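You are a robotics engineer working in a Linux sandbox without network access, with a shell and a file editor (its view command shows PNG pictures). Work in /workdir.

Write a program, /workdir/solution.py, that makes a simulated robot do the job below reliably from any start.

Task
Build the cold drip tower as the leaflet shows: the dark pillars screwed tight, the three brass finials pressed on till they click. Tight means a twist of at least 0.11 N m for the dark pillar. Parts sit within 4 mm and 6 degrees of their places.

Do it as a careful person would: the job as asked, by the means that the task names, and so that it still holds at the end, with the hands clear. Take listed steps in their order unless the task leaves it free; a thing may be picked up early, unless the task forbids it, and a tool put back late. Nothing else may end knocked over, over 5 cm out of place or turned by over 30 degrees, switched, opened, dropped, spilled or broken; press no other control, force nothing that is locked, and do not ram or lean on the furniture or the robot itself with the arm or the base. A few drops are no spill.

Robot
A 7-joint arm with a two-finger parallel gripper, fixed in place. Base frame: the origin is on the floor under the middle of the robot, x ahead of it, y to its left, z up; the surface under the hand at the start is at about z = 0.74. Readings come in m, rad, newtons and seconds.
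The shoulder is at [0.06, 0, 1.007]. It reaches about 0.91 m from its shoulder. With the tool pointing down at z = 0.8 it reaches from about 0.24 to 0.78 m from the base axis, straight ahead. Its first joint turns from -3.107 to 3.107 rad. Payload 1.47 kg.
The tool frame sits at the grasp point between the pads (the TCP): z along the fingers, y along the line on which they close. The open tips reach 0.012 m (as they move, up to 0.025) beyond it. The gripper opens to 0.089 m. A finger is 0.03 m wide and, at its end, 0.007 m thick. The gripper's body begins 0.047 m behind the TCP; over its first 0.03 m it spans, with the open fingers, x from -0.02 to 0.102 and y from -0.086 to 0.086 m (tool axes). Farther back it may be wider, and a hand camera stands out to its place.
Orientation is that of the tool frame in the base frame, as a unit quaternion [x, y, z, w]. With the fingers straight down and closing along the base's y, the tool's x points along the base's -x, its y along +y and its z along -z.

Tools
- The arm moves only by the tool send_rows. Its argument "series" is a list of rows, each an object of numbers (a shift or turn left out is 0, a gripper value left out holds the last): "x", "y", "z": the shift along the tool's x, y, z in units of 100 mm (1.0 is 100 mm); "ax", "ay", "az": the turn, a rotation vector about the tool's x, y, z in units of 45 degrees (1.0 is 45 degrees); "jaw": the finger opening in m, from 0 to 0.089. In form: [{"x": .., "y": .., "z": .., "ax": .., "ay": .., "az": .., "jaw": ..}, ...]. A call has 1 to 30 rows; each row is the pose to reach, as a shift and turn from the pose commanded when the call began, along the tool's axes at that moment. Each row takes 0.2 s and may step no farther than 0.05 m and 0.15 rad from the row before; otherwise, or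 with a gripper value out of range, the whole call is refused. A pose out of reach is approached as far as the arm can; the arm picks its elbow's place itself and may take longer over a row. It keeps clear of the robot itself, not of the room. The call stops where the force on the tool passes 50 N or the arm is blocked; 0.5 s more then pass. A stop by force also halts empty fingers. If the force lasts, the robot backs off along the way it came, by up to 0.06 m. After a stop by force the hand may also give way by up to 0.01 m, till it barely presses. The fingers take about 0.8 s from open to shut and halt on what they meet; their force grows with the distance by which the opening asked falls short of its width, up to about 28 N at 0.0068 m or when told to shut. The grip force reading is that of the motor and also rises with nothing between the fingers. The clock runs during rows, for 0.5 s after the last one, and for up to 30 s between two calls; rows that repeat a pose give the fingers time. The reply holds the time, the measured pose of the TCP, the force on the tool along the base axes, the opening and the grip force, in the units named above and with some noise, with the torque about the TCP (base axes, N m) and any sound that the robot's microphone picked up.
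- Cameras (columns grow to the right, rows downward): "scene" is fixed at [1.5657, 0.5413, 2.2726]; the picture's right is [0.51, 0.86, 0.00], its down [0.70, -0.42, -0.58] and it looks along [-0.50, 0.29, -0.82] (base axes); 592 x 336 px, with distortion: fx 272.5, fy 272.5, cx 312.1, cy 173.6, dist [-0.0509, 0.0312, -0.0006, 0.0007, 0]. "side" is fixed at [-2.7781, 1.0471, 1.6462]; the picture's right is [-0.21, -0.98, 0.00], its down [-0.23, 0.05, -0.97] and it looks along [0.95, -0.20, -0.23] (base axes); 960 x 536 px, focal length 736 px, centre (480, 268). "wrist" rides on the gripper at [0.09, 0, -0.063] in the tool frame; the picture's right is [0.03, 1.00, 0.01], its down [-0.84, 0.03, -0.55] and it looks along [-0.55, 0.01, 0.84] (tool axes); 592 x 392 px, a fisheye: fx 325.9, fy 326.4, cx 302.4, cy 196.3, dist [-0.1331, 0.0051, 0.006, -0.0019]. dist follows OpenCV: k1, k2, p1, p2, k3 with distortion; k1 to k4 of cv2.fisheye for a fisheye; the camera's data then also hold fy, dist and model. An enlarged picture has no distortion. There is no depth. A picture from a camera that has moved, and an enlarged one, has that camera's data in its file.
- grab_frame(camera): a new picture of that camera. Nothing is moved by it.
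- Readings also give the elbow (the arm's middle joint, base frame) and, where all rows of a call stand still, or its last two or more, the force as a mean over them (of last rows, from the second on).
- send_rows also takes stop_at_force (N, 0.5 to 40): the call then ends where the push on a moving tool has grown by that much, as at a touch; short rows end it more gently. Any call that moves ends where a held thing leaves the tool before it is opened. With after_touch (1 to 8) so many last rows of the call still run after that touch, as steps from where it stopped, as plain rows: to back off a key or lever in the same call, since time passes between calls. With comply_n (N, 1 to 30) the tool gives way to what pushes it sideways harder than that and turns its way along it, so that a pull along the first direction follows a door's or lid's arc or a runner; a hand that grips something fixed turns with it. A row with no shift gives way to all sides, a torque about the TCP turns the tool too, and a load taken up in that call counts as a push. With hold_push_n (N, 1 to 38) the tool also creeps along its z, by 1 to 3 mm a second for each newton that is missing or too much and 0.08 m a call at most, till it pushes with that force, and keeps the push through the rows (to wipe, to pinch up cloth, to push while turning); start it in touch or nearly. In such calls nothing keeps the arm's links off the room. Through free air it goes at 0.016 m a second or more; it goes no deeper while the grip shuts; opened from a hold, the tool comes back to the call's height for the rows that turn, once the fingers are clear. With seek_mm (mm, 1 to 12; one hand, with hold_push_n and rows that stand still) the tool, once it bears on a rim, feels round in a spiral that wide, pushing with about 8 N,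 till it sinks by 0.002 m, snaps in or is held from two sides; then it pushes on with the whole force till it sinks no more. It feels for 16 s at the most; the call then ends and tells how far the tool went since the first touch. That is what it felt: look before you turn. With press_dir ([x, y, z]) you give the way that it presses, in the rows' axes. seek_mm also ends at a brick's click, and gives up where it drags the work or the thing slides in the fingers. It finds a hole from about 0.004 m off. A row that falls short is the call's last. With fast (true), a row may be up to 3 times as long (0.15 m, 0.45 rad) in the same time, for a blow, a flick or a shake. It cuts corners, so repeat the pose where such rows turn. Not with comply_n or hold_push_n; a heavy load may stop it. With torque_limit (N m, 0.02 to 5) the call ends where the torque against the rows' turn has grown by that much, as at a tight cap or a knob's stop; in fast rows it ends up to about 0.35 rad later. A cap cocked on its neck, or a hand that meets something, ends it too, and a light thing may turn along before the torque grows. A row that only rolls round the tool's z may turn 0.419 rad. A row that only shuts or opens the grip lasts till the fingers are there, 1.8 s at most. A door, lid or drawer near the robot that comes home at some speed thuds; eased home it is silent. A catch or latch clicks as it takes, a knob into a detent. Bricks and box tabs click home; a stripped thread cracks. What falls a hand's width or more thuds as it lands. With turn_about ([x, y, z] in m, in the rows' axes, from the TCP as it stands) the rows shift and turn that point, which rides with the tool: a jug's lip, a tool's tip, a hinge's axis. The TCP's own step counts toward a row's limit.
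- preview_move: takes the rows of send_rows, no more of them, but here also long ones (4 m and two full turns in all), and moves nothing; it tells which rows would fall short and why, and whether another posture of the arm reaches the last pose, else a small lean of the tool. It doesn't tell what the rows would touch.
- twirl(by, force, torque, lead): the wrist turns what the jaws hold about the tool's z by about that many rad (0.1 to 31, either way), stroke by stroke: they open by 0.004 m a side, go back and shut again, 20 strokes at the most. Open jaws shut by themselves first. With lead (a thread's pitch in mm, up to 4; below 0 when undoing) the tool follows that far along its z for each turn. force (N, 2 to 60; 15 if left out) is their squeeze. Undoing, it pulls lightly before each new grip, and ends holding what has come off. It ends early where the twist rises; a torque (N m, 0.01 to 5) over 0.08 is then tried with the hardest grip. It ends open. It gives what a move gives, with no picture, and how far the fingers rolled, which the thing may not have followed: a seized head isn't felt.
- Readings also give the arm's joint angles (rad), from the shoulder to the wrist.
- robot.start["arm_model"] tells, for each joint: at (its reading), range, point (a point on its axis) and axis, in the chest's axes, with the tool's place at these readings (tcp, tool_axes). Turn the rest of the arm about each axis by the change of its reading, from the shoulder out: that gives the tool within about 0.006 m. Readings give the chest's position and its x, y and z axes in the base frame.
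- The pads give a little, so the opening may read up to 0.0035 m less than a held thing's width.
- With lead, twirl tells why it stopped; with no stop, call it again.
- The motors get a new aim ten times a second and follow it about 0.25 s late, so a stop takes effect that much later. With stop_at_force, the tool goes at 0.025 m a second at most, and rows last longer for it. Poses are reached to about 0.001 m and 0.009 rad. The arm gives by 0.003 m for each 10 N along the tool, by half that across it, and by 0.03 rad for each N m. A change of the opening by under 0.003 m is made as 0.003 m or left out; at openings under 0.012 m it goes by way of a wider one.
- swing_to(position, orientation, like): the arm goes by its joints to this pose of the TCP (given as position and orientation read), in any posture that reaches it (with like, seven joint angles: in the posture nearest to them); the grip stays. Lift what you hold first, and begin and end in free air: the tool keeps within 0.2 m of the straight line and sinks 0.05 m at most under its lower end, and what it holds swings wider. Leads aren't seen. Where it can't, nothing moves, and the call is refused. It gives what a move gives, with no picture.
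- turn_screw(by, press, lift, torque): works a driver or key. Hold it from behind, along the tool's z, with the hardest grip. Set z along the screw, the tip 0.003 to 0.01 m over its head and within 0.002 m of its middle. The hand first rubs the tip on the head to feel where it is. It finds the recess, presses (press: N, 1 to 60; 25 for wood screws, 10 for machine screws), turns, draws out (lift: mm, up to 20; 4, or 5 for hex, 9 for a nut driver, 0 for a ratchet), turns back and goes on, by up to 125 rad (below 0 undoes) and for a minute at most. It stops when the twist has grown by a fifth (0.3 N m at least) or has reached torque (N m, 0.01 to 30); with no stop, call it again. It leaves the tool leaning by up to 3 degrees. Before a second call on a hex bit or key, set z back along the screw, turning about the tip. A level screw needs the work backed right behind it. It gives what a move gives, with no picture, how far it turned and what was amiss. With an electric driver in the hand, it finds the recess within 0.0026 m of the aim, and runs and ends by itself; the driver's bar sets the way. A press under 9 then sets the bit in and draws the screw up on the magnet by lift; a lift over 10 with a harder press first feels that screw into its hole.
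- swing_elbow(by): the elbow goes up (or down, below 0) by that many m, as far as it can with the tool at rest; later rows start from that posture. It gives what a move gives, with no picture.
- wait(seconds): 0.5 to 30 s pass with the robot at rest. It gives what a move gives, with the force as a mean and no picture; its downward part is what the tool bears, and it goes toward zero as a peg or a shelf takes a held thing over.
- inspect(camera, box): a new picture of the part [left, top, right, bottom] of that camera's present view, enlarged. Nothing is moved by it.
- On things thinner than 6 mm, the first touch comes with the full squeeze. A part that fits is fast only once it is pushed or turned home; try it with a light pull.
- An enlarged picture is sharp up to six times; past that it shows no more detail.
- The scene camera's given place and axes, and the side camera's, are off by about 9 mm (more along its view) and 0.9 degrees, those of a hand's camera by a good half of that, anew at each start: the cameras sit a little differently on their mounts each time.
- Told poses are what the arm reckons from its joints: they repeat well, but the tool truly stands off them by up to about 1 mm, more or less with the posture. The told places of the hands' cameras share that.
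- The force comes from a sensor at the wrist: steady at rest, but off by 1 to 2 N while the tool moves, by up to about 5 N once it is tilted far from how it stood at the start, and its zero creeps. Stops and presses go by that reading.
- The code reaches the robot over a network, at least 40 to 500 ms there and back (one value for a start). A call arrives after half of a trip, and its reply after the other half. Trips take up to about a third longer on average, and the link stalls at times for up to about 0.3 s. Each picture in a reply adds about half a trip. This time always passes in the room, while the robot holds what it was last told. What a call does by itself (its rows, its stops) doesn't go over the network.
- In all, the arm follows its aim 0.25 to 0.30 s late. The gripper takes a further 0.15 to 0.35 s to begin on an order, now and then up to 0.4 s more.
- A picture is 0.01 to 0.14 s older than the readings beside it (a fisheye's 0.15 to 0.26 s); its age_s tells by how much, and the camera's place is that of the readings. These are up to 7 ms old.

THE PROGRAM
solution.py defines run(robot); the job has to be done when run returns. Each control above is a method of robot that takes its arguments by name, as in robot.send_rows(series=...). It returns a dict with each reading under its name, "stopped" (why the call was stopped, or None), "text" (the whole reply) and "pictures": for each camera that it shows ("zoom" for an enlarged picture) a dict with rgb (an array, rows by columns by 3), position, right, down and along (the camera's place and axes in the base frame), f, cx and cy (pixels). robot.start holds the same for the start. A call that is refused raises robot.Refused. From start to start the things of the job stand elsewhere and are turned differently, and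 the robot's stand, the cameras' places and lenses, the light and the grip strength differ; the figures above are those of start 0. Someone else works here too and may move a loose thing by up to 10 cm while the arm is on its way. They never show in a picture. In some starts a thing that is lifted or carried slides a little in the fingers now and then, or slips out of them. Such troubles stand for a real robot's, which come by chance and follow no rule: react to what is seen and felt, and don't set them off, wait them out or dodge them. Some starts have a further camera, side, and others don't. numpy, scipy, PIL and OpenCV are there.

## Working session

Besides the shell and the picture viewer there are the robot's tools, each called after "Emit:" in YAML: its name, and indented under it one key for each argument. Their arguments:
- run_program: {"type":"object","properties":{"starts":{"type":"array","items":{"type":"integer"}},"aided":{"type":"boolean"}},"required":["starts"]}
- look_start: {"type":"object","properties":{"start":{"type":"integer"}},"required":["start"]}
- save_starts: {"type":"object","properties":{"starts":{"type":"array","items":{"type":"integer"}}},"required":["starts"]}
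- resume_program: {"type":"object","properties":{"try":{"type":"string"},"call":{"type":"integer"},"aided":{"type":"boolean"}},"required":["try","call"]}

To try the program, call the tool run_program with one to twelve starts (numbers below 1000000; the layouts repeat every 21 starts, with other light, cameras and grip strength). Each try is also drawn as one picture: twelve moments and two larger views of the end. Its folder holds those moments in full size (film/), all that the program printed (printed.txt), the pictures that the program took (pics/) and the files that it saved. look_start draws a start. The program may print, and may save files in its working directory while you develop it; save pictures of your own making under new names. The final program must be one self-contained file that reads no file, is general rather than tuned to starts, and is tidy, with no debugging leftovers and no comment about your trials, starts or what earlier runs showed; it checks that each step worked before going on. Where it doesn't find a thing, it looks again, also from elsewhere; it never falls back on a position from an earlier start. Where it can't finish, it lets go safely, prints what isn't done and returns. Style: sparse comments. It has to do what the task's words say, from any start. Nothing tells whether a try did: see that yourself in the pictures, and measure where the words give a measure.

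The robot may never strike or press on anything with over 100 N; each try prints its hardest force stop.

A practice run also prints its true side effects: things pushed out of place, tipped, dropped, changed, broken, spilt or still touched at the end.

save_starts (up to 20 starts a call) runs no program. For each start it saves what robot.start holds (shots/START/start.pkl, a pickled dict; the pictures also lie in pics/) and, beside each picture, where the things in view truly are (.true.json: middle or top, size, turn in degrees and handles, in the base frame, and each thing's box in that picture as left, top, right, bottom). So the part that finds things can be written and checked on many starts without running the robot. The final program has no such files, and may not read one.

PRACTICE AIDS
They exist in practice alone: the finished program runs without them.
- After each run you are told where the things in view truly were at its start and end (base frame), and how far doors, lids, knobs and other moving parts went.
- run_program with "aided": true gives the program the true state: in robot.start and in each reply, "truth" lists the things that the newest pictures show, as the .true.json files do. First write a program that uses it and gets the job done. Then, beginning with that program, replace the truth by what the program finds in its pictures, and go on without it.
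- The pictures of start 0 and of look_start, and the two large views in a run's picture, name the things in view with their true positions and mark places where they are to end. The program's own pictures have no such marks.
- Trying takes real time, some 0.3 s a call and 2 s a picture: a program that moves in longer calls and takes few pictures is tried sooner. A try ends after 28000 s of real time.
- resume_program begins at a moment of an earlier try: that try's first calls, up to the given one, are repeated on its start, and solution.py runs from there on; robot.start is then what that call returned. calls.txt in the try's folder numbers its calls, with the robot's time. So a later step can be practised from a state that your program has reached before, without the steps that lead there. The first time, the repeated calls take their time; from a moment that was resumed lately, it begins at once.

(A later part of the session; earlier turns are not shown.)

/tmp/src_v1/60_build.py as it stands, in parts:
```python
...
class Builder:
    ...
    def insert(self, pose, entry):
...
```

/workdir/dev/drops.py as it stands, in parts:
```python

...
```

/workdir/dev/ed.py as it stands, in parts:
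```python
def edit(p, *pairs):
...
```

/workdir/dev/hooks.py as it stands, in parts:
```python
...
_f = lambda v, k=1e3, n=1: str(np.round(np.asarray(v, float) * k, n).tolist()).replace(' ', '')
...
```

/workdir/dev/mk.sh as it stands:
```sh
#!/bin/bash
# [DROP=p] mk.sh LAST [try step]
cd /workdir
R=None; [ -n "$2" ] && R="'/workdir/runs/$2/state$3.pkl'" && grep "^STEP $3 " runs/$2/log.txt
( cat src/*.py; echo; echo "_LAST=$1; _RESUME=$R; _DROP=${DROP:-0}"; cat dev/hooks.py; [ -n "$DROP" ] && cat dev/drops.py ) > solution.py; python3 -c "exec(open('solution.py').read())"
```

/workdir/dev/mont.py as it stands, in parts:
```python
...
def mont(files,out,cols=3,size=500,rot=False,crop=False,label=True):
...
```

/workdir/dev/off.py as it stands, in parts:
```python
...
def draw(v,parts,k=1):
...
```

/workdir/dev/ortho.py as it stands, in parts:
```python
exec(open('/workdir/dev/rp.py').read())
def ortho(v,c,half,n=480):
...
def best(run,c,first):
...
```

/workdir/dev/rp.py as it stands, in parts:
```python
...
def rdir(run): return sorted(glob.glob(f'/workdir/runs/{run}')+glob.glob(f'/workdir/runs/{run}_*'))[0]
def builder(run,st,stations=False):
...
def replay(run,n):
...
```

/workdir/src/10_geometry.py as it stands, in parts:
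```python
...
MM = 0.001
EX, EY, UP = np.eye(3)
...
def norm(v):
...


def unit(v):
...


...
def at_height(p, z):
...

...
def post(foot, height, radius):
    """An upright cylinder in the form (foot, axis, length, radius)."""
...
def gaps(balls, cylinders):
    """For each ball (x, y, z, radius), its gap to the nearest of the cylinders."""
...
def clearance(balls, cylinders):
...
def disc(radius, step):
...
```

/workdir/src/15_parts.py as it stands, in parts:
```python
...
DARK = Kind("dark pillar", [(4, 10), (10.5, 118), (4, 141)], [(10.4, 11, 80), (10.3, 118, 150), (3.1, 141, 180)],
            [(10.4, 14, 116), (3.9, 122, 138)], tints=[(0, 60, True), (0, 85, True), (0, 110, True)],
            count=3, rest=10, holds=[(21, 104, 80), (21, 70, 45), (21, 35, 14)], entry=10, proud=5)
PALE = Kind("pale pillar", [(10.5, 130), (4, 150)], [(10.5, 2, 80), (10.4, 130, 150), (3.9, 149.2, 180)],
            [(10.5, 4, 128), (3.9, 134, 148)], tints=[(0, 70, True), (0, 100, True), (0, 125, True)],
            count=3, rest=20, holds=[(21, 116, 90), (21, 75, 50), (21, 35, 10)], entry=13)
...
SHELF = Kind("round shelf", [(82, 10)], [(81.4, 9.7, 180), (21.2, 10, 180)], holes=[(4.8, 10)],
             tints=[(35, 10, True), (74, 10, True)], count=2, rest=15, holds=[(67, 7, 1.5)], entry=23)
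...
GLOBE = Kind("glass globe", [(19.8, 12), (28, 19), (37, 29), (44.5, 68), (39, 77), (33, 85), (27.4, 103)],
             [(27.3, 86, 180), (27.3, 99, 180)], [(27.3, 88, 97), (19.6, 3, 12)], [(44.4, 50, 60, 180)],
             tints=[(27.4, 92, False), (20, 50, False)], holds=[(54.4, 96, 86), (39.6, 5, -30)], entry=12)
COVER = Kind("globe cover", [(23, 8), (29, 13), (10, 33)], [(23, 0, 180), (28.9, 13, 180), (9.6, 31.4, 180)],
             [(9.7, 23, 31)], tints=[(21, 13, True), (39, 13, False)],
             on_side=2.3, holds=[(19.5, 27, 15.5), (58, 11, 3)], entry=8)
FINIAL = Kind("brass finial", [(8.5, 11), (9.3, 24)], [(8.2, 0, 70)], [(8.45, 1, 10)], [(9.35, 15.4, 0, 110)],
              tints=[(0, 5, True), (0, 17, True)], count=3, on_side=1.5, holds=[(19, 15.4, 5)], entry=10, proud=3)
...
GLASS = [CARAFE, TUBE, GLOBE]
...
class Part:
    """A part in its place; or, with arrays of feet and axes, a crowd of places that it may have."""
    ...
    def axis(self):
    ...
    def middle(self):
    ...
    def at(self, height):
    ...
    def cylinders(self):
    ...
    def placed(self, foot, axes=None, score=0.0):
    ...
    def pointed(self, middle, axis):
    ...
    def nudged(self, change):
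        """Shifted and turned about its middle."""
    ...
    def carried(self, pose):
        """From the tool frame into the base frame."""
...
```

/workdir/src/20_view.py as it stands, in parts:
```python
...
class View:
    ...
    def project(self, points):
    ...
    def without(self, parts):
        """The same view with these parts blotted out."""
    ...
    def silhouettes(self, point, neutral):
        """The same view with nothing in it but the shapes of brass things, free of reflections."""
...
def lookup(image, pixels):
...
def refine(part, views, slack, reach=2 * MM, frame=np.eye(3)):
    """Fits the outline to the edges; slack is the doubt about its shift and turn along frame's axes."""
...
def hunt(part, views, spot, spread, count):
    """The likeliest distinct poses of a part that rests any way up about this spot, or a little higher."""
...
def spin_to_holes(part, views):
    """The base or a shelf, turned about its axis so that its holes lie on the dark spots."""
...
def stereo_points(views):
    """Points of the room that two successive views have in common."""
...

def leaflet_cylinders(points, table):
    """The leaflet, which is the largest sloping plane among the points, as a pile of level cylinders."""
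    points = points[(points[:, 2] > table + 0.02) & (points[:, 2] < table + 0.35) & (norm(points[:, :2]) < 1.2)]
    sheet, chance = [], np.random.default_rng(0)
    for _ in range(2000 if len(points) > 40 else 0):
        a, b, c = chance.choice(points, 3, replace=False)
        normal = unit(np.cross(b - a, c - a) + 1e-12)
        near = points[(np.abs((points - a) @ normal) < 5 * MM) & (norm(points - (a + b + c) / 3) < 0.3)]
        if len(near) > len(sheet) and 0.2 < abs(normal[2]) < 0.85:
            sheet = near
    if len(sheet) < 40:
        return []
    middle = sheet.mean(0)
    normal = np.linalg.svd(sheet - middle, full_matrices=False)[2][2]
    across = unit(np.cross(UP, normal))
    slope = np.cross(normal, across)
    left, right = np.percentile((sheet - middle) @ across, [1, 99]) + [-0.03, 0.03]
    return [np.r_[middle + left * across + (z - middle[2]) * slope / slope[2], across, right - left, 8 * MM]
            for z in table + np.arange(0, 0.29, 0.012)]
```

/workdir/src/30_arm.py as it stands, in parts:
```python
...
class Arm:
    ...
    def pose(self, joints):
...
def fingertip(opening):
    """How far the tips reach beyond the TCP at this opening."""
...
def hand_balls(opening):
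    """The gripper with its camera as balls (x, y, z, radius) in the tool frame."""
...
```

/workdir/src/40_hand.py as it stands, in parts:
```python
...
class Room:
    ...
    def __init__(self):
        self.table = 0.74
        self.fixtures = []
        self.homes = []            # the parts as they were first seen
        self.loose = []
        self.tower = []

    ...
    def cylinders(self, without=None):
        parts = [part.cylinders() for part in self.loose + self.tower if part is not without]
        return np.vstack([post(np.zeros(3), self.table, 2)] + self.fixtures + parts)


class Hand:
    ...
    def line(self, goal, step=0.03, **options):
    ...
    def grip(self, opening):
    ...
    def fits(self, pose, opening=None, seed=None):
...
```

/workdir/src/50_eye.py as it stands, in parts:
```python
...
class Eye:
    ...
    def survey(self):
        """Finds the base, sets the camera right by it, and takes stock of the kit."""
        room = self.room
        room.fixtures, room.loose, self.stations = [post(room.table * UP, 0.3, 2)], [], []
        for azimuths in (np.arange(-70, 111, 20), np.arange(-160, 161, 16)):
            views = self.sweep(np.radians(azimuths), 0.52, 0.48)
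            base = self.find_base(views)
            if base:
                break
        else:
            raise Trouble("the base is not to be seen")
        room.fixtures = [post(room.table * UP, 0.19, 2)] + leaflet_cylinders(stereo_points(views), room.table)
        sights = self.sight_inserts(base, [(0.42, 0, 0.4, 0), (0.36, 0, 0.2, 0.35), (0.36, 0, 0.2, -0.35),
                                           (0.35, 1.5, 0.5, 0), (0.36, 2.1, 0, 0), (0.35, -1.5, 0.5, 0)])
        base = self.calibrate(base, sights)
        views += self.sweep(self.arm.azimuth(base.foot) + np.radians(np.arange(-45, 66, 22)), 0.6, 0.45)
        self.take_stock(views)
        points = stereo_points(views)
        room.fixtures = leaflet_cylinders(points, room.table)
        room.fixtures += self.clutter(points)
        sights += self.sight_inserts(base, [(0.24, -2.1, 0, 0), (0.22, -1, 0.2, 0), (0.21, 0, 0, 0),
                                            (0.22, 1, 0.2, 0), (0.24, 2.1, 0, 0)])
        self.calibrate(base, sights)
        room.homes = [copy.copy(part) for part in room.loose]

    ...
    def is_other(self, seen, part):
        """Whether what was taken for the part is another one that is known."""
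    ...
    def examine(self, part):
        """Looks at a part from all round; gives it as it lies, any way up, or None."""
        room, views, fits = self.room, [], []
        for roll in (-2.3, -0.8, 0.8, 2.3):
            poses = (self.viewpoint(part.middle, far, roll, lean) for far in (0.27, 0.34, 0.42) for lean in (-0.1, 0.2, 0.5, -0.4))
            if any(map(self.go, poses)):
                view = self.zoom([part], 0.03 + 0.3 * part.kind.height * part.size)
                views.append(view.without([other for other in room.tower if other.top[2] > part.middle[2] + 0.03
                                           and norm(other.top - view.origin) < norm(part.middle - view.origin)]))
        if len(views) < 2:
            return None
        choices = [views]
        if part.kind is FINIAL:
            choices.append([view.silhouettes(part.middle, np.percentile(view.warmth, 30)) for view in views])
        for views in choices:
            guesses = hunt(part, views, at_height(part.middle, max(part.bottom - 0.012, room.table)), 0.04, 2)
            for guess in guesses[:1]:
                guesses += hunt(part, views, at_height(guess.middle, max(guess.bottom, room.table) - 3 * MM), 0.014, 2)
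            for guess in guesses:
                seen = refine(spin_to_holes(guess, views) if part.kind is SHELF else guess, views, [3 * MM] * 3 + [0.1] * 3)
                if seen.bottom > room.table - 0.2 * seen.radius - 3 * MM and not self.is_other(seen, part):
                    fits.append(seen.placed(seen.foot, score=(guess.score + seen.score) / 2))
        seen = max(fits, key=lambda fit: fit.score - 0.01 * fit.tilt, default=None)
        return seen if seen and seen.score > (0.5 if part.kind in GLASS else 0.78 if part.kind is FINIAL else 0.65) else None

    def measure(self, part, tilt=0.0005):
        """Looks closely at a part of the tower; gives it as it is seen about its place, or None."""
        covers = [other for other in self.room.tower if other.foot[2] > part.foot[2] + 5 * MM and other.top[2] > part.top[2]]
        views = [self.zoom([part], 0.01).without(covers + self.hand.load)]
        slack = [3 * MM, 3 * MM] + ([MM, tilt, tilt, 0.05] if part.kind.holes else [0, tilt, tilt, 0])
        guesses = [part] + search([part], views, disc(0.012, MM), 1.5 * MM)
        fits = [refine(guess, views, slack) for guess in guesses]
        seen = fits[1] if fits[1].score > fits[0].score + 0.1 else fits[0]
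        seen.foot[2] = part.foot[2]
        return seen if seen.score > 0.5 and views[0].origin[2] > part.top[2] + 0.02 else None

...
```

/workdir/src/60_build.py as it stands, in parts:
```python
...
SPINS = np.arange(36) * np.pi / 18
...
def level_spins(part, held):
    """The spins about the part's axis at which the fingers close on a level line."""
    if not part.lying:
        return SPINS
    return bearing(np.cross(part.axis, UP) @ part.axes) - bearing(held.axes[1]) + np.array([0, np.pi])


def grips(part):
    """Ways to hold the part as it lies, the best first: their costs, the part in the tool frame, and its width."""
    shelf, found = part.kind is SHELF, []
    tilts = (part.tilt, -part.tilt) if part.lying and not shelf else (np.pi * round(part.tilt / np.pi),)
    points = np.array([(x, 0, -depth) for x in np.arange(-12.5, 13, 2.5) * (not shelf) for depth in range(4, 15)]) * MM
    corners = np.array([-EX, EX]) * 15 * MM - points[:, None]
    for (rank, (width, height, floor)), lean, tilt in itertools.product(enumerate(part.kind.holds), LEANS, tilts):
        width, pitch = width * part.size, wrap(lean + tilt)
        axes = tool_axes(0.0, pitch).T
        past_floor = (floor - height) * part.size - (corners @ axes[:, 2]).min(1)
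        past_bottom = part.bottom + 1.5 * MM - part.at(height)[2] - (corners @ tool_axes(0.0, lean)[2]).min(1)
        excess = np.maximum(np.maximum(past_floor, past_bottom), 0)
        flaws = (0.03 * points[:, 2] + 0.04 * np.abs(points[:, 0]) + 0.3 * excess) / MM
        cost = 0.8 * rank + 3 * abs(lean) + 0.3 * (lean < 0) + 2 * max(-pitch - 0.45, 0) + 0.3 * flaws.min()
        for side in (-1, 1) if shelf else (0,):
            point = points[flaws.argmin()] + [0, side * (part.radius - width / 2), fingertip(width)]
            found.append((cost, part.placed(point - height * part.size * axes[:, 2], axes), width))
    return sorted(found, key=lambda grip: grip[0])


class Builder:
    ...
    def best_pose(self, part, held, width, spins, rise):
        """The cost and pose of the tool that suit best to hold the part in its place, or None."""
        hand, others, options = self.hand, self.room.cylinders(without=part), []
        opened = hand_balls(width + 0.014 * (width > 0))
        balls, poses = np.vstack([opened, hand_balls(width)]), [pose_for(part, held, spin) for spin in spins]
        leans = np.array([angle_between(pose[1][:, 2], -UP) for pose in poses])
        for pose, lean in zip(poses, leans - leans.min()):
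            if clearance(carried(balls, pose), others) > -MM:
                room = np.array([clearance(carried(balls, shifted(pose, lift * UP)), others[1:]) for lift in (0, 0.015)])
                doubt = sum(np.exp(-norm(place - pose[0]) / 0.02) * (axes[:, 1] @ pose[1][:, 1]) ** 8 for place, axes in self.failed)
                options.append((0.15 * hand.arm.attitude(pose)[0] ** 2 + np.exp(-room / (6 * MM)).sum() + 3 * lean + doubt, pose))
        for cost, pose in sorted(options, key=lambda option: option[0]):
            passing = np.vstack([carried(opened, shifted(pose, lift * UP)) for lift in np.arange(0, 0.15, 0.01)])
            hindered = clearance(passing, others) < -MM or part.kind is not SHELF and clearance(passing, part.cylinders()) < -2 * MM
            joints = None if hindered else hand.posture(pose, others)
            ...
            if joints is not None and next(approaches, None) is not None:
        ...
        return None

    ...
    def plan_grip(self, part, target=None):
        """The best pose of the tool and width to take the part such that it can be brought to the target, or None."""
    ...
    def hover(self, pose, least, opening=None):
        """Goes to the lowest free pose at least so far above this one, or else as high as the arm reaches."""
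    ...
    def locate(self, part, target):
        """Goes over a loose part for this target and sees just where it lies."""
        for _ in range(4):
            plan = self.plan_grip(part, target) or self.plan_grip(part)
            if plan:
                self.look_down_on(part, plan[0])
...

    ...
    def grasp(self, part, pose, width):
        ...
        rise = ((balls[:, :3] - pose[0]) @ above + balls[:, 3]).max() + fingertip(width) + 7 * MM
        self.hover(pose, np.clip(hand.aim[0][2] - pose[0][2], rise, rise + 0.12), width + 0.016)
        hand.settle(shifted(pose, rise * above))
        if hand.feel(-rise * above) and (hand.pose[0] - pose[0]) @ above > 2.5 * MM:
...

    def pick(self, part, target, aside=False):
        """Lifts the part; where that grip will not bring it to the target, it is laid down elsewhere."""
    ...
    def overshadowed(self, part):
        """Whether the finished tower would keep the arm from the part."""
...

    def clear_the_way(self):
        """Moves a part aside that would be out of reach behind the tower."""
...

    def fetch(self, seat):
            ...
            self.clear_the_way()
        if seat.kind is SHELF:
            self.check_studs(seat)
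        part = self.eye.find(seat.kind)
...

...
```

View /tmp/a.png

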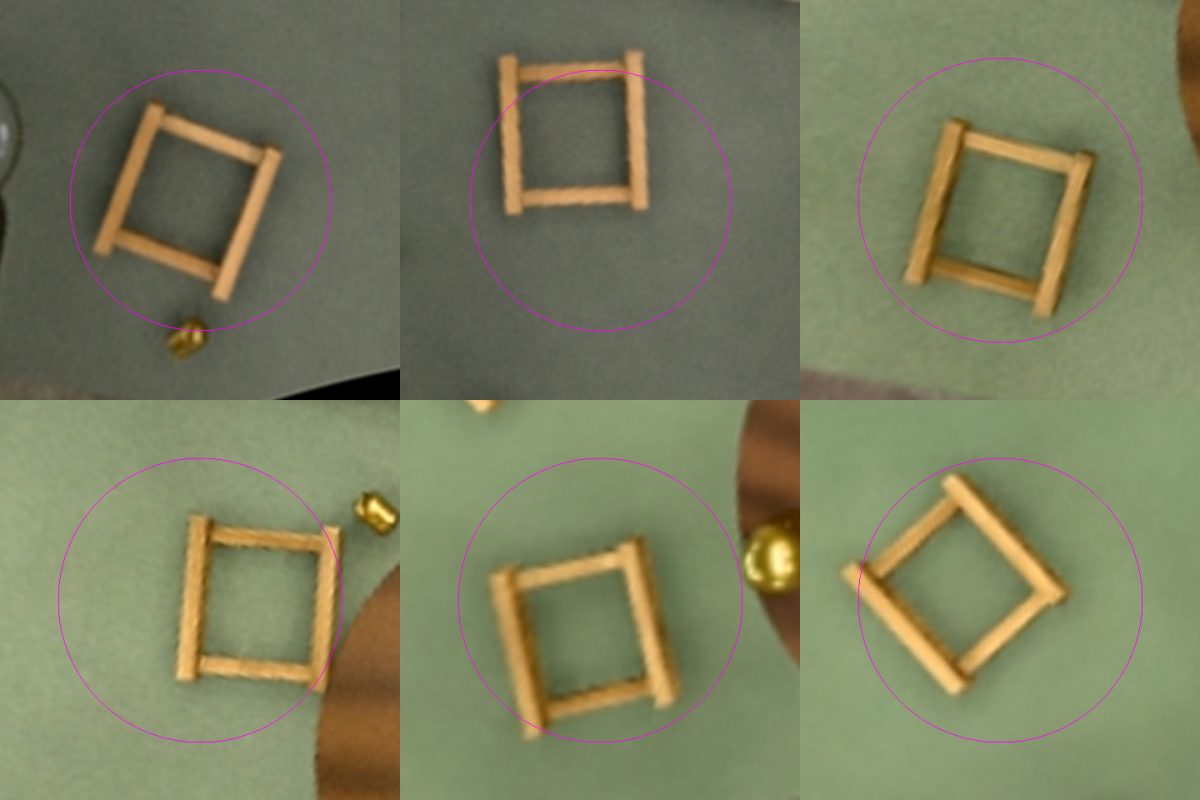

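```bash
cd /workdir && cat dev/ed.py && cat > /tmp/e.py <<'E'
exec(open('/workdir/dev/ed.py').read())
edit('build',
('''    if not part.lying:
        return SPINS
''','''    if not part.lying or abs(held.axis[1]) > 0.9:
        return SPINS
'''),
('''    return sorted(found, key=lambda grip: grip[0])
''','''    if part.kind is FINIAL and part.lying:
        length = FINIAL.height * part.size
        found.append((4, part.pointed((fingertip(length) - part.radius + 3 * MM) * UP, EY), length))
    return sorted(found, key=lambda grip: grip[0])
'''),
('''        opened = hand_balls(width + 0.014 * (width > 0))
''','''        opened = hand_balls(width + 0.011 * (width > 0))
'''),
('''        self.hover(pose, np.clip(hand.aim[0][2] - pose[0][2], rise, rise + 0.12), width + 0.016)
''','''        roomy = clearance(carried(hand_balls(width + 0.016), pose), self.room.cylinders(without=part)[1:]) > 2 * MM
        self.hover(pose, np.clip(hand.aim[0][2] - pose[0][2], rise, rise + 0.12), width + (0.016 if roomy else 0.009))
'''),
)
E
python3 /tmp/e.py; cat > /tmp/t.py <<'E'
exec(open('/workdir/dev/ortho.py').read().split("if __name__")[0])
ims=[]
for run in ('028_start14','029_start14'):
  for st in (1,8):
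    b=builder(run,st); p=min((p for p in b.room.loose if p.kind is FINIAL),key=lambda p:norm(p.middle[:2]-[.68,-.07]))
    g=b.plan_grip(p); print(run,st,_f(p.middle),_f(p.axis,1,2),g and (_f(g[0][0]),_f(g[0][1][:,2],1,2),_f(g[0][1][:,1],1,2),g[1]), b.overshadowed(p))
  c=at_height(p.middle,b.room.table); im=ortho(best(run,c,0),c,0.12)
  for k in [k for k in b.room.fixtures if k[2]<b.room.table+0.05]:
    px=lambda q:tuple(int(x) for x in (240-(q[1]-c[1])*2000,240-(q[0]-c[0])*2000)); cv2.line(im,px(k[:3]),px(k[:3]+k[6]*k[3:6]),(255,0,255),1)
  ims.append(im)
mont(ims,'/tmp/a.png',2,480)
E
python3 /tmp/t.py
```

```text
def edit(p, *pairs):
    import glob
    p=glob.glob(f'/workdir/src/*{p}.py')[0] if '/' not in p else p
    s=open(p).read()
    for a,b in pairs:
        if isinstance(a,tuple):
            i=s.index(a[0]); j=s.index(a[1],i) if a[1] else len(s); s=s[:i]+b+s[j:]
        else:
            assert s.count(a)==1,(s.count(a),a); s=s.replace(a,b)
    open(p,'w').write(s)
028_start14 1 [679.6,-68.9,746.5] [0.94,-0.34,0.07] None True
028_start14 8 [679.6,-68.9,746.5] [0.94,-0.34,0.07] None True
029_start14 1 [679.4,-68.7,744.9] [0.94,-0.35,0.07] ('[678.2,-68.4,762.9]', '[0.07,-0.02,-1.0]', '[0.94,-0.35,0.07]', np.float64(0.02515450992473181)) True
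029_start14 8 [679.4,-68.7,744.9] [0.94,-0.35,0.07] None True
```

View /tmp/a.png

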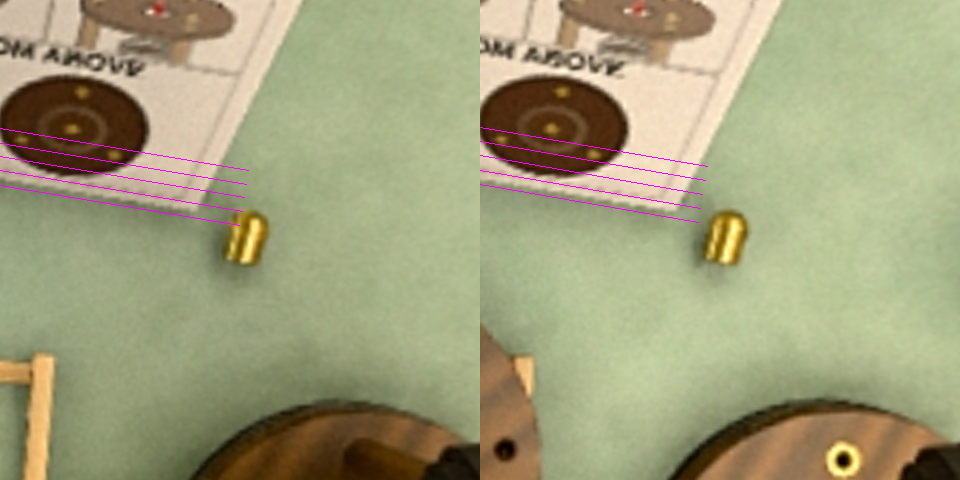

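```bash
cd /workdir && ls runs | tr '\n' ' ' | cut -c1-3000 | tail -c 900; cat > dev/t_leaf.py <<'E'
exec(open('/workdir/dev/rp.py').read())
ims=[]
for run in sys.argv[1:]:
    b=builder(run,1,True); views=[v for _,v in b.eye.stations]; L=np.array([k for k in b.room.fixtures if k[5]==0 or abs(k[5])<1e-6])
    ac=L[0,3:6]; t=np.linspace(0,1.1,160)[::-1]; line=L[0,:3]+t[:,None]*(L[-1,:3]-L[0,:3]); off=np.arange(-0.04,L[0,6]+0.04,0.002)
    S=np.array([lookup(np.dstack([v.tones,v.clear]),v.project(line[:,None]+off[:,None]*ac)) for v in views]); w=S[...,3:]>0.99
    im=np.exp((S[...,:3]*w).sum(0)/np.maximum(w.sum(0),1))-25; im=np.clip(im,0,255).astype(np.uint8)[...,::-1].copy()
    im[::4,20]=im[::4,-20]=(255,0,255); cv2.putText(im,run+' %.0f'%(L[0,6]*1e3),(24,12),0,0.45,(0,0,255),1); ims.append(im)
W=max(i.shape[1] for i in ims); ims=[np.pad(i,((0,4),(0,W-i.shape[1]+4),(0,0))) for i in ims]; ims+=[ims[0]*0]*(-len(ims)%4)
cv2.imwrite('/tmp/a.png',np.vstack([np.hstack(ims[i:i+4]) for i in range(0,len(ims),4)]))
E
python3 dev/t_leaf.py $(ls runs | grep -E '^02[6-9]' | while read r; do [ -f runs/$r/state1.pkl ] && echo $r; done | tail -16)
```

```text
003_start1 004_start1 005_start1 006_start0 006_start1 007_start1 008_start1 009_start3 010_start2 010_start3 011_start13 011_start16 011_start18 011_start2 011_start20 011_start25 011_start29 011_start3 011_start30 011_start35 011_start6 011_start7 012_start3 013_start3 014_start3 015_start3 016_start3 017_start3 018_start3 019_start3 020_start15 020_start18 020_start2 020_start9 021_start15 021_start18 021_start2 021_start9 022_start15 023_start15 024_start2 024_start30 024_start9 025_start3 025_start9 026_start15 026_start18 026_start2 026_start4 027_start0 028_start10 028_start11 028_start12 028_start14 028_start5 028_start8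 029_start13 029_start14 029_start17 029_start19 029_start7 
```

View /tmp/a.png

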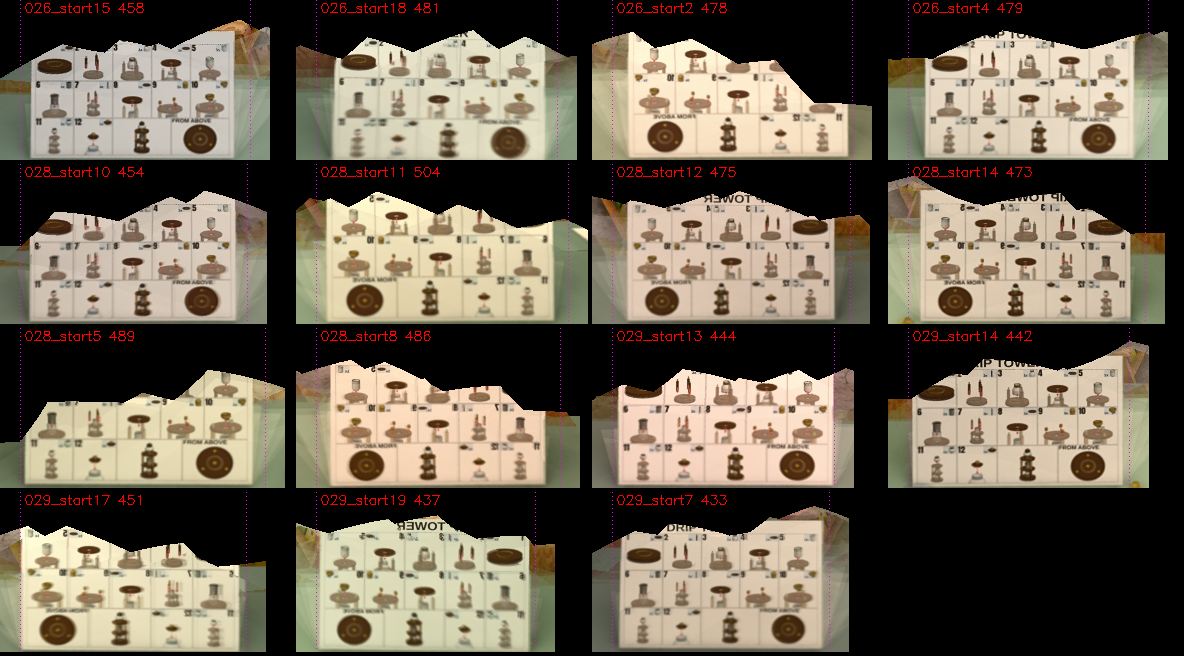

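```bash
cd /workdir && cat > /tmp/e.py <<'E'
exec(open('/workdir/dev/ed.py').read())
edit('view',
('''def leaflet_cylinders(points, table):
''','''def paper_edge(views, line, outward):
    """How far beyond this line on the leaflet its light paper ends."""
    offsets, fall, seen = np.arange(-40, 60) * MM, 0, 5
    for view in views:
        strip = lookup(np.dstack([view.tones[..., 0], view.clear]), view.project(line[:, None] + offsets[:, None] * outward))
        inner, outer = strip[:, :-6], strip[:, 6:]
        clear = inner[..., 1] * outer[..., 1] > 0.99
        fall, seen = fall + ((inner - outer)[..., 0] * clear).sum(0), seen + clear.sum(0)
    return offsets[6:][np.argmax(fall / seen)] if max(fall / seen) > 0.12 else 0.03


def leaflet_cylinders(views, points, table):
'''),
(('''    left, right = np.percentile((sheet''',None),
'''    line = middle + np.outer(table - middle[2] + np.arange(0.004, 0.3, 0.012), slope / slope[2])
    left, right = np.percentile((sheet - middle) @ across, [1, 99])
    left -= paper_edge(views, line + left * across, -across)
    right += paper_edge(views, line + right * across, across)
    return [np.r_[point + left * across, across, right - left, 8 * MM] for point in line]


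'''))
edit('eye',
('leaflet_cylinders(stereo_points(views), room.table)','leaflet_cylinders(views, stereo_points(views), room.table)'),
('leaflet_cylinders(points, room.table)','leaflet_cylinders(views, points, room.table)'))
E
python3 /tmp/e.py; sed -i 's/L=np.array(\[k for k in b.room.fixtures.*$/L=np.array(leaflet_cylinders(views,stereo_points(views),b.room.table))/' dev/t_leaf.py; python3 dev/t_leaf.py 024_start30 $(ls runs | grep -E '^02[6-9]' | while read r; do [ -f runs/$r/state1.pkl ] && echo $r; done | tail -16)
```

```text
Traceback (most recent call last):
  File "/workdir/dev/t_leaf.py", line 5, in <module>
    ac=L[0,3:6]; t=np.linspace(0,1.1,160)[::-1]; line=L[0,:3]+t[:,None]*(L[-1,:3]-L[0,:3]); off=np.arange(-0.04,L[0,6]+0.04,0.002)
       ~^^^^^^^
IndexError: too many indices for array: array is 1-dimensional, but 2 were indexed
```

View /tmp/a.png

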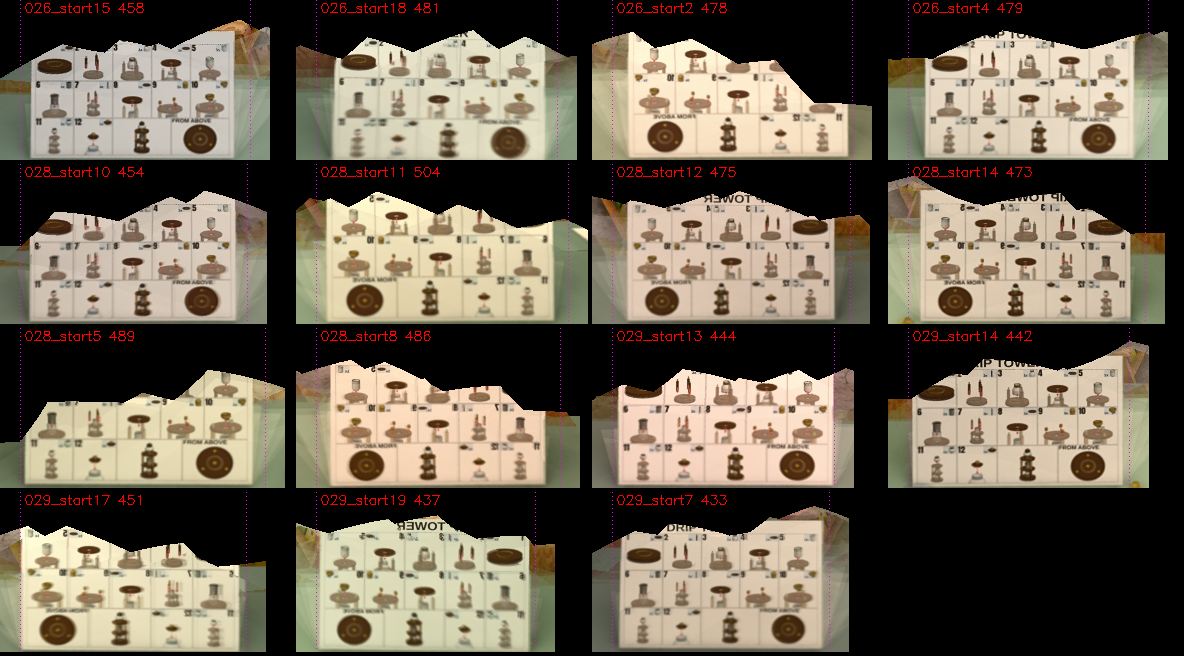

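```bash
cd /workdir && cat > /tmp/t.py <<'E'
exec(open('/workdir/dev/rp.py').read())
b=builder('024_start30',1,True); views=[v for _,v in b.eye.stations]; print(len(views),[len(b.room.fixtures)], sum(abs(k[5])<1e-6 for k in b.room.fixtures))
if views:
    P=stereo_points(views); t=b.room.table; print(len(P),((P[:,2]>t+.02)&(P[:,2]<t+.35)).sum())
    mont([np.asarray(v.picture['rgb'])[...,::-1].copy() for v in views[2:8]],'/tmp/a.png',3,400)
E
python3 /tmp/t.py;  python3 dev/t_leaf.py $(ls runs | grep -E '^02[6-9]' | while read r; do [ -f runs/$r/state1.pkl ] && echo $r; done | tail -16)
```

```text
0 [33] 25
```

View /tmp/a.png

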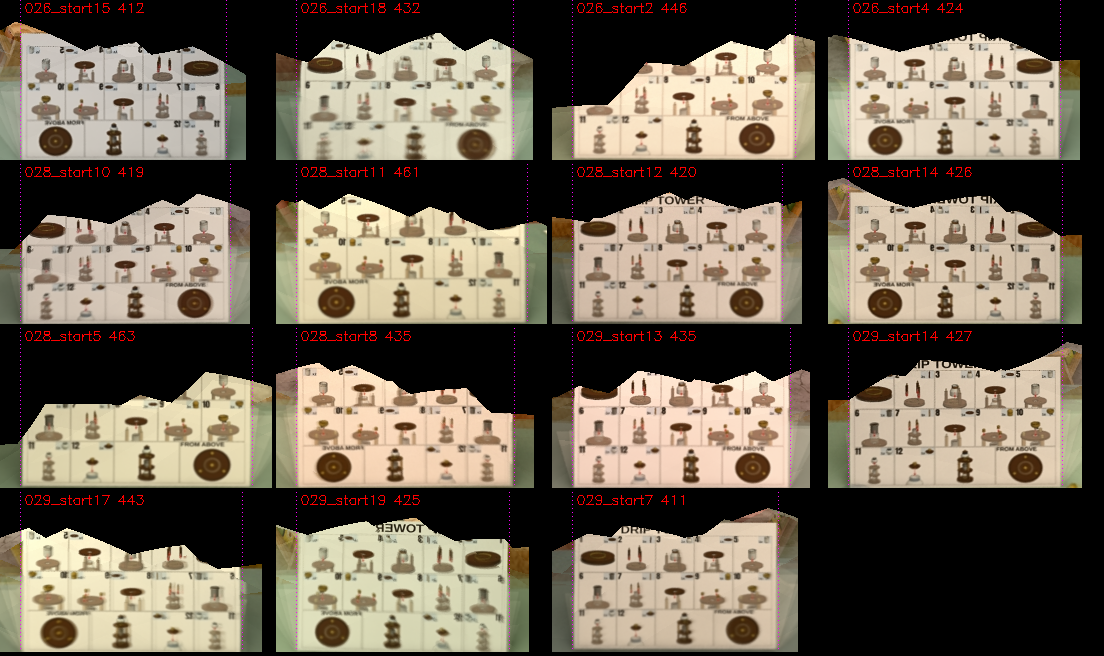

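```bash
cd /workdir && cat > /tmp/e.py <<'E'
exec(open('/workdir/dev/ed.py').read())
edit('hand',
('''        self.homes = []  ''','''        self.racks = []            # low posts where wood was seen beside a part
        self.homes = []  '''),
('+ self.fixtures + parts)','+ self.fixtures + self.racks + parts)'))
edit('eye',
('''        views, fits = self.room, [], []
''','') if 0 else ('''        choices = [views]
        if part.kind is FINIAL:
            choices.append([view.silhouettes(part.middle, np.percentile(view.warmth, 30)) for view in views])
''','''        choices = [views]
        if part.kind is FINIAL:
            choices.insert(0, [view.silhouettes(part.middle, np.percentile(view.warmth, 30)) for view in views])
'''),
('''        return seen if seen and seen.score > (0.5 if part.kind in GLASS else 0.78 if part.kind is FINIAL else 0.65) else None
''','''        if not seen or seen.score < (0.5 if part.kind in GLASS else 0.78 if part.kind is FINIAL else 0.65):
            return None
        self.map_racks(seen, [view.without([other for other in room.loose + room.tower if other is not part]) for view in views])
        return seen

    def map_racks(self, part, views):
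        """Notes the spots beside the part that have the colour of wood in every view."""
        table, spots = self.room.table, at_height(part.middle, self.room.table + 11 * MM) + disc(0.07, 5 * MM)
        warmth, clear = np.array([lookup(np.dstack([view.warmth, view.without([part]).clear]), view.project(spots[None]))[0]
                                  for view in views]).T
        warm, cold = (((warmth - self.neutral) * sign > 0.3 * sign) & (clear > 0.99) for sign in (1, -1))
        wood = (warm.sum(1) > 1) & ~cold.any(1) & (gaps(np.c_[spots, 0 * spots[:, 0]], part.cylinders()) > 3 * MM)
        self.room.racks = [post(at_height(spot, table), 15 * part.size, 3 * MM) for spot in spots[wood]]
'''))
E
python3 /tmp/e.py; cat > /tmp/t.py <<'E'
exec(open('/workdir/dev/rp.py').read())
for run in ('028_start14','029_start14'):
  b=builder(run,1,True); views=[v for _,v in b.eye.stations]; L=leaflet_cylinders(views,stereo_points(views),b.room.table)
  for st in (1,5,6,8):
    b=builder(run,st); b.room.fixtures=L+[k for k in b.room.fixtures if k[5]>.5]; p=min((p for p in b.room.loose if p.kind is FINIAL),key=lambda p:norm(p.middle[:2]-[.68,-.07]))
    g=b.plan_grip(p); print(run,st,g and (_f(g[0][0]),_f(g[0][1][:,2],1,2),_f(g[0][1][:,1],1,2),g[1]), b.overshadowed(p))
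E
python3 /tmp/t.py; grep -l 'examine.*finial' runs/02[4-9]*/log.txt | while read f; do grep -H 'examine.*finial.*-> (' $f | cut -c6-130; done
```

```text
028_start14 1 ('[678.3,-68.6,764.5]', '[0.07,-0.02,-1.0]', '[0.94,-0.34,0.07]', np.float64(0.025238230299714136)) True
028_start14 5 ('[678.3,-68.6,764.5]', '[0.07,-0.02,-1.0]', '[0.94,-0.34,0.07]', np.float64(0.025238230299714136)) True
028_start14 6 ('[678.3,-68.6,764.5]', '[0.07,-0.02,-1.0]', '[0.94,-0.34,0.07]', np.float64(0.025238230299714136)) True
028_start14 8 None True
029_start14 1 ('[678.2,-68.4,762.9]', '[0.07,-0.02,-1.0]', '[0.94,-0.35,0.07]', np.float64(0.02515450992473181)) True
029_start14 5 ('[678.2,-68.4,762.9]', '[0.07,-0.02,-1.0]', '[0.94,-0.35,0.07]', np.float64(0.02515450992473181)) True
029_start14 6 ('[678.2,-68.4,762.9]', '[0.07,-0.02,-1.0]', '[0.94,-0.35,0.07]', np.float64(0.02515450992473181)) True
029_start14 8 None True
026_start18/log.txt:  examine 422 finial (0.64, '[393.0,415.0,746.0]', 85) -> (0.67, '[394.0,413.0,750.0]', 34) 
026_start18/log.txt:  examine 512 finial (0.58, '[690.0,130.0,746.0]', 85) -> (0.89, '[688.0,130.0,746.0]', 89) 
028_start10/log.txt:  examine 384 finial (0.0, '[437.0,74.0,1066.0]', 0) -> (0.84, '[438.0,74.0,1066.0]', 1) 
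028_start12/log.txt:  examine 433 finial (0.76, '[508.0,269.0,752.0]', 125) -> (0.89, '[508.0,268.0,751.0]', 88) 
028_start14/log.txt:  examine 471 finial (0.0, '[480.0,-77.0,1050.0]', 0) -> (0.88, '[469.0,-60.0,1052.0]', 0) 
028_start14/log.txt:  examine 481 finial (0.88, '[469.0,-60.0,1052.0]', 0) -> (0.91, '[469.0,-60.0,1052.0]', 0) 
028_start14/log.txt:  examine 512 finial (0.81, '[680.0,-69.0,746.0]', 85) -> (0.86, '[680.0,-69.0,747.0]', 85) 
028_start14/log.txt:  examine 535 finial (0.86, '[680.0,-69.0,747.0]', 85) -> (0.89, '[680.0,-69.0,746.0]', 91) 
028_start14/log.txt:  examine 558 finial (0.89, '[680.0,-69.0,746.0]', 91) -> (0.94, '[680.0,-69.0,746.0]', 88) 
028_start14/log.txt:  examine 581 finial (0.94, '[680.0,-69.0,746.0]', 88) -> (0.88, '[680.0,-69.0,745.0]', 81) 
028_start14/log.txt:  examine 603 finial (0.88, '[680.0,-69.0,745.0]', 81) -> (0.93, '[680.0,-69.0,746.0]', 90) 
028_start14/log.txt:  examine 626 finial (0.93, '[680.0,-69.0,746.0]', 90) -> (0.88, '[681.0,-69.0,746.0]', 82) 
028_start14/log.txt:  examine 649 finial (0.88, '[681.0,-69.0,746.0]', 82) -> (0.87, '[680.0,-69.0,747.0]', 90) 
028_start14/log.txt:  examine 673 finial (0.87, '[680.0,-69.0,747.0]', 90) -> (0.88, '[680.0,-69.0,746.0]', 82) 
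028_start14/log.txt:  examine 695 finial (0.88, '[680.0,-69.0,746.0]', 82) -> (0.83, '[680.0,-69.0,746.0]', 98) 
028_start14/log.txt:  examine 718 finial (0.83, '[680.0,-69.0,746.0]', 98) -> (0.95, '[681.0,-69.0,746.0]', 84) 
028_start14/log.txt:  examine 741 finial (0.95, '[681.0,-69.0,746.0]', 84) -> (0.88, '[680.0,-69.0,746.0]', 91) 
029_start14/log.txt:  examine 231 finial (0.82, '[679.0,-69.0,745.0]', 85) -> (0.93, '[680.0,-70.0,746.0]', 87) 
029_start14/log.txt:  examine 254 finial (0.93, '[663.0,-46.0,746.0]', 87) -> (0.95, '[677.0,-33.0,746.0]', 88) 
029_start14/log.txt:  examine 278 finial (0.95, '[670.0,-4.0,746.0]', 88) -> (0.96, '[669.0,-8.0,745.0]', 85) 
029_start14/log.txt:  examine 305 finial (1.0, '[653.0,37.0,745.0]', 85) -> (0.92, '[652.0,37.0,745.0]', 87) 
029_start17/log.txt:  examine 340 finial (0.76, '[574.0,206.0,759.0]', 85) -> (0.9, '[575.0,204.0,758.0]', 84) 
029_start7/log.txt:  examine 438 finial (0.42, '[311.0,121.0,747.0]', 0) -> (0.93, '[307.0,122.0,746.0]', 86) 
```

```bash
cd /workdir && cat > /tmp/e.py <<'E'
exec(open('/workdir/dev/ed.py').read())
edit('eye',
(('''        choices = [views]
''','''        seen = max(fits, key=lambda fit: fit.score - 0.01'''),
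'''        shapes = [view.silhouettes(part.middle, np.percentile(view.warmth, 30)) for view in views if part.kind is FINIAL]
        for sights in filter(None, (views, shapes)):
            guesses = hunt(part, sights, at_height(part.middle, max(part.bottom - 0.012, room.table)), 0.04, 2)
            for guess in guesses[:1]:
                guesses += hunt(part, sights, at_height(guess.middle, max(guess.bottom, room.table) - 3 * MM), 0.014, 2)
            for guess in guesses:
                seen = refine(spin_to_holes(guess, sights) if part.kind is SHELF else guess, sights, [3 * MM] * 3 + [0.1] * 3)
                if seen.bottom > room.table - 0.2 * seen.radius - 3 * MM and not self.is_other(seen, part):
                    fits.append(seen.placed(seen.foot, score=(guess.score + seen.score) / 2))
'''))
edit('build',
(('''    def clear_the_way(self):''','''        if seat.kind is SHELF:
            self.check_studs'''),
'''    def clear_the_way(self, urgent):
        """Moves a part aside that would come to be out of reach behind the tower."""
        for part in self.room.loose:
            if part.kind in (FINIAL, GLOBE, COVER) and self.overshadowed(part) and (urgent or self.plan_grip(part)):
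                target = Part(part.kind, part.size, self.room.tower[0].at(290))
                self.locate(part, target)
                self.pick(part, target, aside=True)

    def fetch(self, seat):
        """Takes a part for the seat into the fingers, unless it is found sitting there."""
        if seat.kind in (DARK, PALE) and seat.hole == 0 and len(self.failed) < 5:
            self.clear_the_way(urgent=seat.kind is PALE)
'''))
E
python3 /tmp/e.py; cat > dev/t_rack.py <<'E'
exec(open('/workdir/dev/rp.py').read())
ims=[]
for a in sys.argv[1:]:
    run,n,kind=a.split(':'); n=int(n); kind=globals()[kind]
    ns=[k for k in sorted(int(x[-8:-4]) for x in glob.glob(rdir(run)+'/p0*.pkl')) if k<=n][-4:]
    bs=[replay(run,k) for k in ns]; b=bs[-1]; vs=iter([x.v for x in bs]); b.eye.zoom=lambda *a,**k:next(vs); b.eye.go=lambda p:True
    line=[l for l in open(rdir(run)+'/log.txt') if l.startswith(f'  examine {n} ')][0]; c=np.array(eval(line.split("'")[1]))/1e3
    part=next((p for p in b.room.loose if p.kind is kind and norm(p.middle-c)<0.003),None) or Part(kind,b.room.tower[0].size,c).pointed(c,UP)
    seen=b.eye.examine(part); print(a,seen and round(seen.score,2),len(b.room.racks))
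    im=draw(bs[1].v,[seen] if seen else [])
    for r in b.room.racks: cv2.circle(im,tuple(int(x) for x in bs[1].v.project(r[:3]+0.013*UP)),5,(255,0,0),-1)
    ims.append(im)
mont(ims,'/tmp/a.png',4,330)
E
time python3 dev/t_rack.py 029_start7:438:FINIAL 029_start14:305:FINIAL 029_start14:254:FINIAL 028_start12:433:FINIAL 029_start17:340:FINIAL 029_start7:193:SHELF 029_start19:473:CUP 029_start13:223:BASKET
```

```text
029_start7:438:FINIAL 0.93 25
029_start14:305:FINIAL 0.92 7
029_start14:254:FINIAL 0.95 0
028_start12:433:FINIAL 0.89 3
029_start17:340:FINIAL 0.9 0
029_start7:193:SHELF 0.91 0
029_start19:473:CUP 0.8 413
029_start13:223:BASKET 0.91 0
real	1m46.737s
user	1m42.666s
sys	0m2.307s
```

View /tmp/a.png

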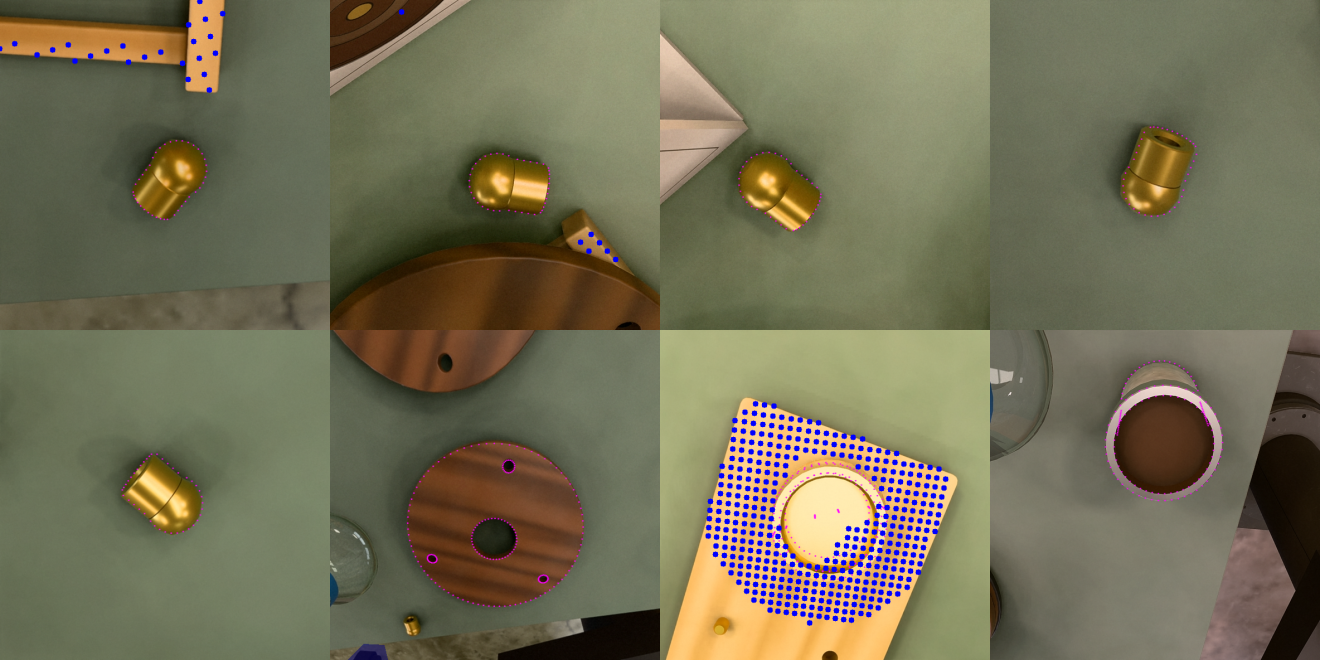

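```bash
cd /workdir && cat > /tmp/e.py <<'E'
exec(open('/workdir/dev/ed.py').read())
edit('eye',
(('''        self.map_racks(seen, [view''','''    def measure(self, part'''),
'''        if part.kind is FINIAL and abs(seen.tilt - FINIAL.on_side) < 0.3 and seen.bottom < room.table + 3 * MM:
            seen = seen.nudged(np.r_[0, 0, 0, (FINIAL.on_side - seen.tilt) * unit(np.cross(UP, seen.axis))])
        known = [seen] + [other for other in room.loose + room.tower if other is not part]
        self.map_racks(seen, [view.without(known) for view in views])
        return seen

    def map_racks(self, part, views):
        """Notes the spots beside the part that have the colour of wood in every view."""
        room, spots = self.room, at_height(part.middle, self.room.table + 11 * MM) + disc(0.07, 5 * MM)
        spots = spots[gaps(np.c_[spots, np.full(len(spots), 3 * MM)], np.vstack(room.fixtures + [part.cylinders()])) > 0]
        if len(spots):
            warmth, clear = np.array([lookup(np.dstack([view.warmth, view.clear]), view.project(spots[None]))[0] for view in views]).T
            wood = ((warmth > self.neutral + 0.3) | (clear < 1)).all(1) & ((clear == 1).sum(1) > 1)
            room.racks = [post(at_height(spot, room.table), 15 * part.size, 3 * MM) for spot in spots[wood]]

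'''))
edit('build',
('''        for _ in range(4):
            plan = self.plan_grip(part, target) or self.plan_grip(part)
''','''        doubted = self.failed and norm(self.failed[-1][0] - part.middle) < 0.06
        for _ in range(4):
            plan = not doubted and (self.plan_grip(part, target) or self.plan_grip(part))
'''))
E
python3 /tmp/e.py; dev/mk.sh 20; time python3 dev/t_rack.py 029_start7:438:FINIAL  029_start19:473:CUP 029_start7:193:SHELF
```

```text
029_start7:438:FINIAL 0.0 25
029_start19:473:CUP 0.8 115
029_start7:193:SHELF 0.91 0
real	0m34.160s
user	0m33.266s
sys	0m0.812s
```

Emit:
run_program:
  starts: [14]
  aided: true

```text
start 14: the program ran to its end; ended at 1322 s after 539 calls; force stops 0; side effects: none; picture: runs/030_start14/film.png
truly, at the start (base frame, m): tower base middle [0.506, -0.12, 0.756], turned 151.0 degrees; glass carafe middle [0.361, -0.036, 0.786], turned -90.0 degrees; round shelf middle [0.386, 0.146, 0.756], turned -45.0 degrees; round shelf middle [0.574, 0.108, 0.756], turned -56.0 degrees; glass tube middle [0.213, -0.409, 0.782], turned -7.0 degrees; coffee basket middle [0.683, -0.237, 0.774], turned -111.0 degrees; pale pillar middle [0.575, -0.328, 0.838], turned -156.0 degrees; pale pillar middle [0.542, -0.364, 0.838], turned 103.0 degrees; pale pillar middle [0.539, -0.413, 0.838], turned 162.0 degrees; brass drip cup middle [0.471, -0.494, 0.789], turned 85.0 degrees; glass globe middle [0.632, 0.388, 0.792], turned -155.0 degrees; globe cover middle [0.394, 0.327, 0.755], turned 129.0 degrees; dark pillar middle [0.527, -0.289, 0.822], turned 46.0 degrees; dark pillar middle [0.501, -0.347, 0.822], turned 126.0 degrees; dark pillar middle [0.476, -0.404, 0.822], turned -100.0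 degrees; brass finial middle [0.54, 0.307, 0.747], turned -78.0 degrees
truly, at the end (base frame, m): tower base middle [0.505, -0.119, 0.756], turned 151.0 degrees; glass carafe middle [0.505, -0.12, 0.815], turned -110.0 degrees; round shelf middle [0.505, -0.119, 0.886], turned -89.0 degrees; round shelf middle [0.506, -0.119, 1.033], turned -88.0 degrees; glass tube middle [0.505, -0.12, 0.923], turned 53.0 degrees; coffee basket middle [0.506, -0.12, 0.941], turned -94.0 degrees; pale pillar middle [0.575, -0.118, 0.97], turned 164.0 degrees; pale pillar middle [0.472, -0.18, 0.97], turned 122.0 degrees; pale pillar middle [0.469, -0.06, 0.97], turned -128.0 degrees; brass drip cup middle [0.507, -0.119, 1.029], turned 125.0 degrees; glass globe middle [0.507, -0.119, 1.095], turned 165.0 degrees; globe cover middle [0.507, -0.119, 1.158], turned 79.0 degrees; dark pillar middle [0.575, -0.118, 0.831], turned -95.0 degrees; dark pillar middle [0.469, -0.06, 0.831], turned -14.0 degrees; dark pillar middle [0.472, -0.18, 0.831], turned 90.0 degrees; brass finial middle [0.472, -0.18, 1.051], turned 168.0 degrees
The tower is built.
```

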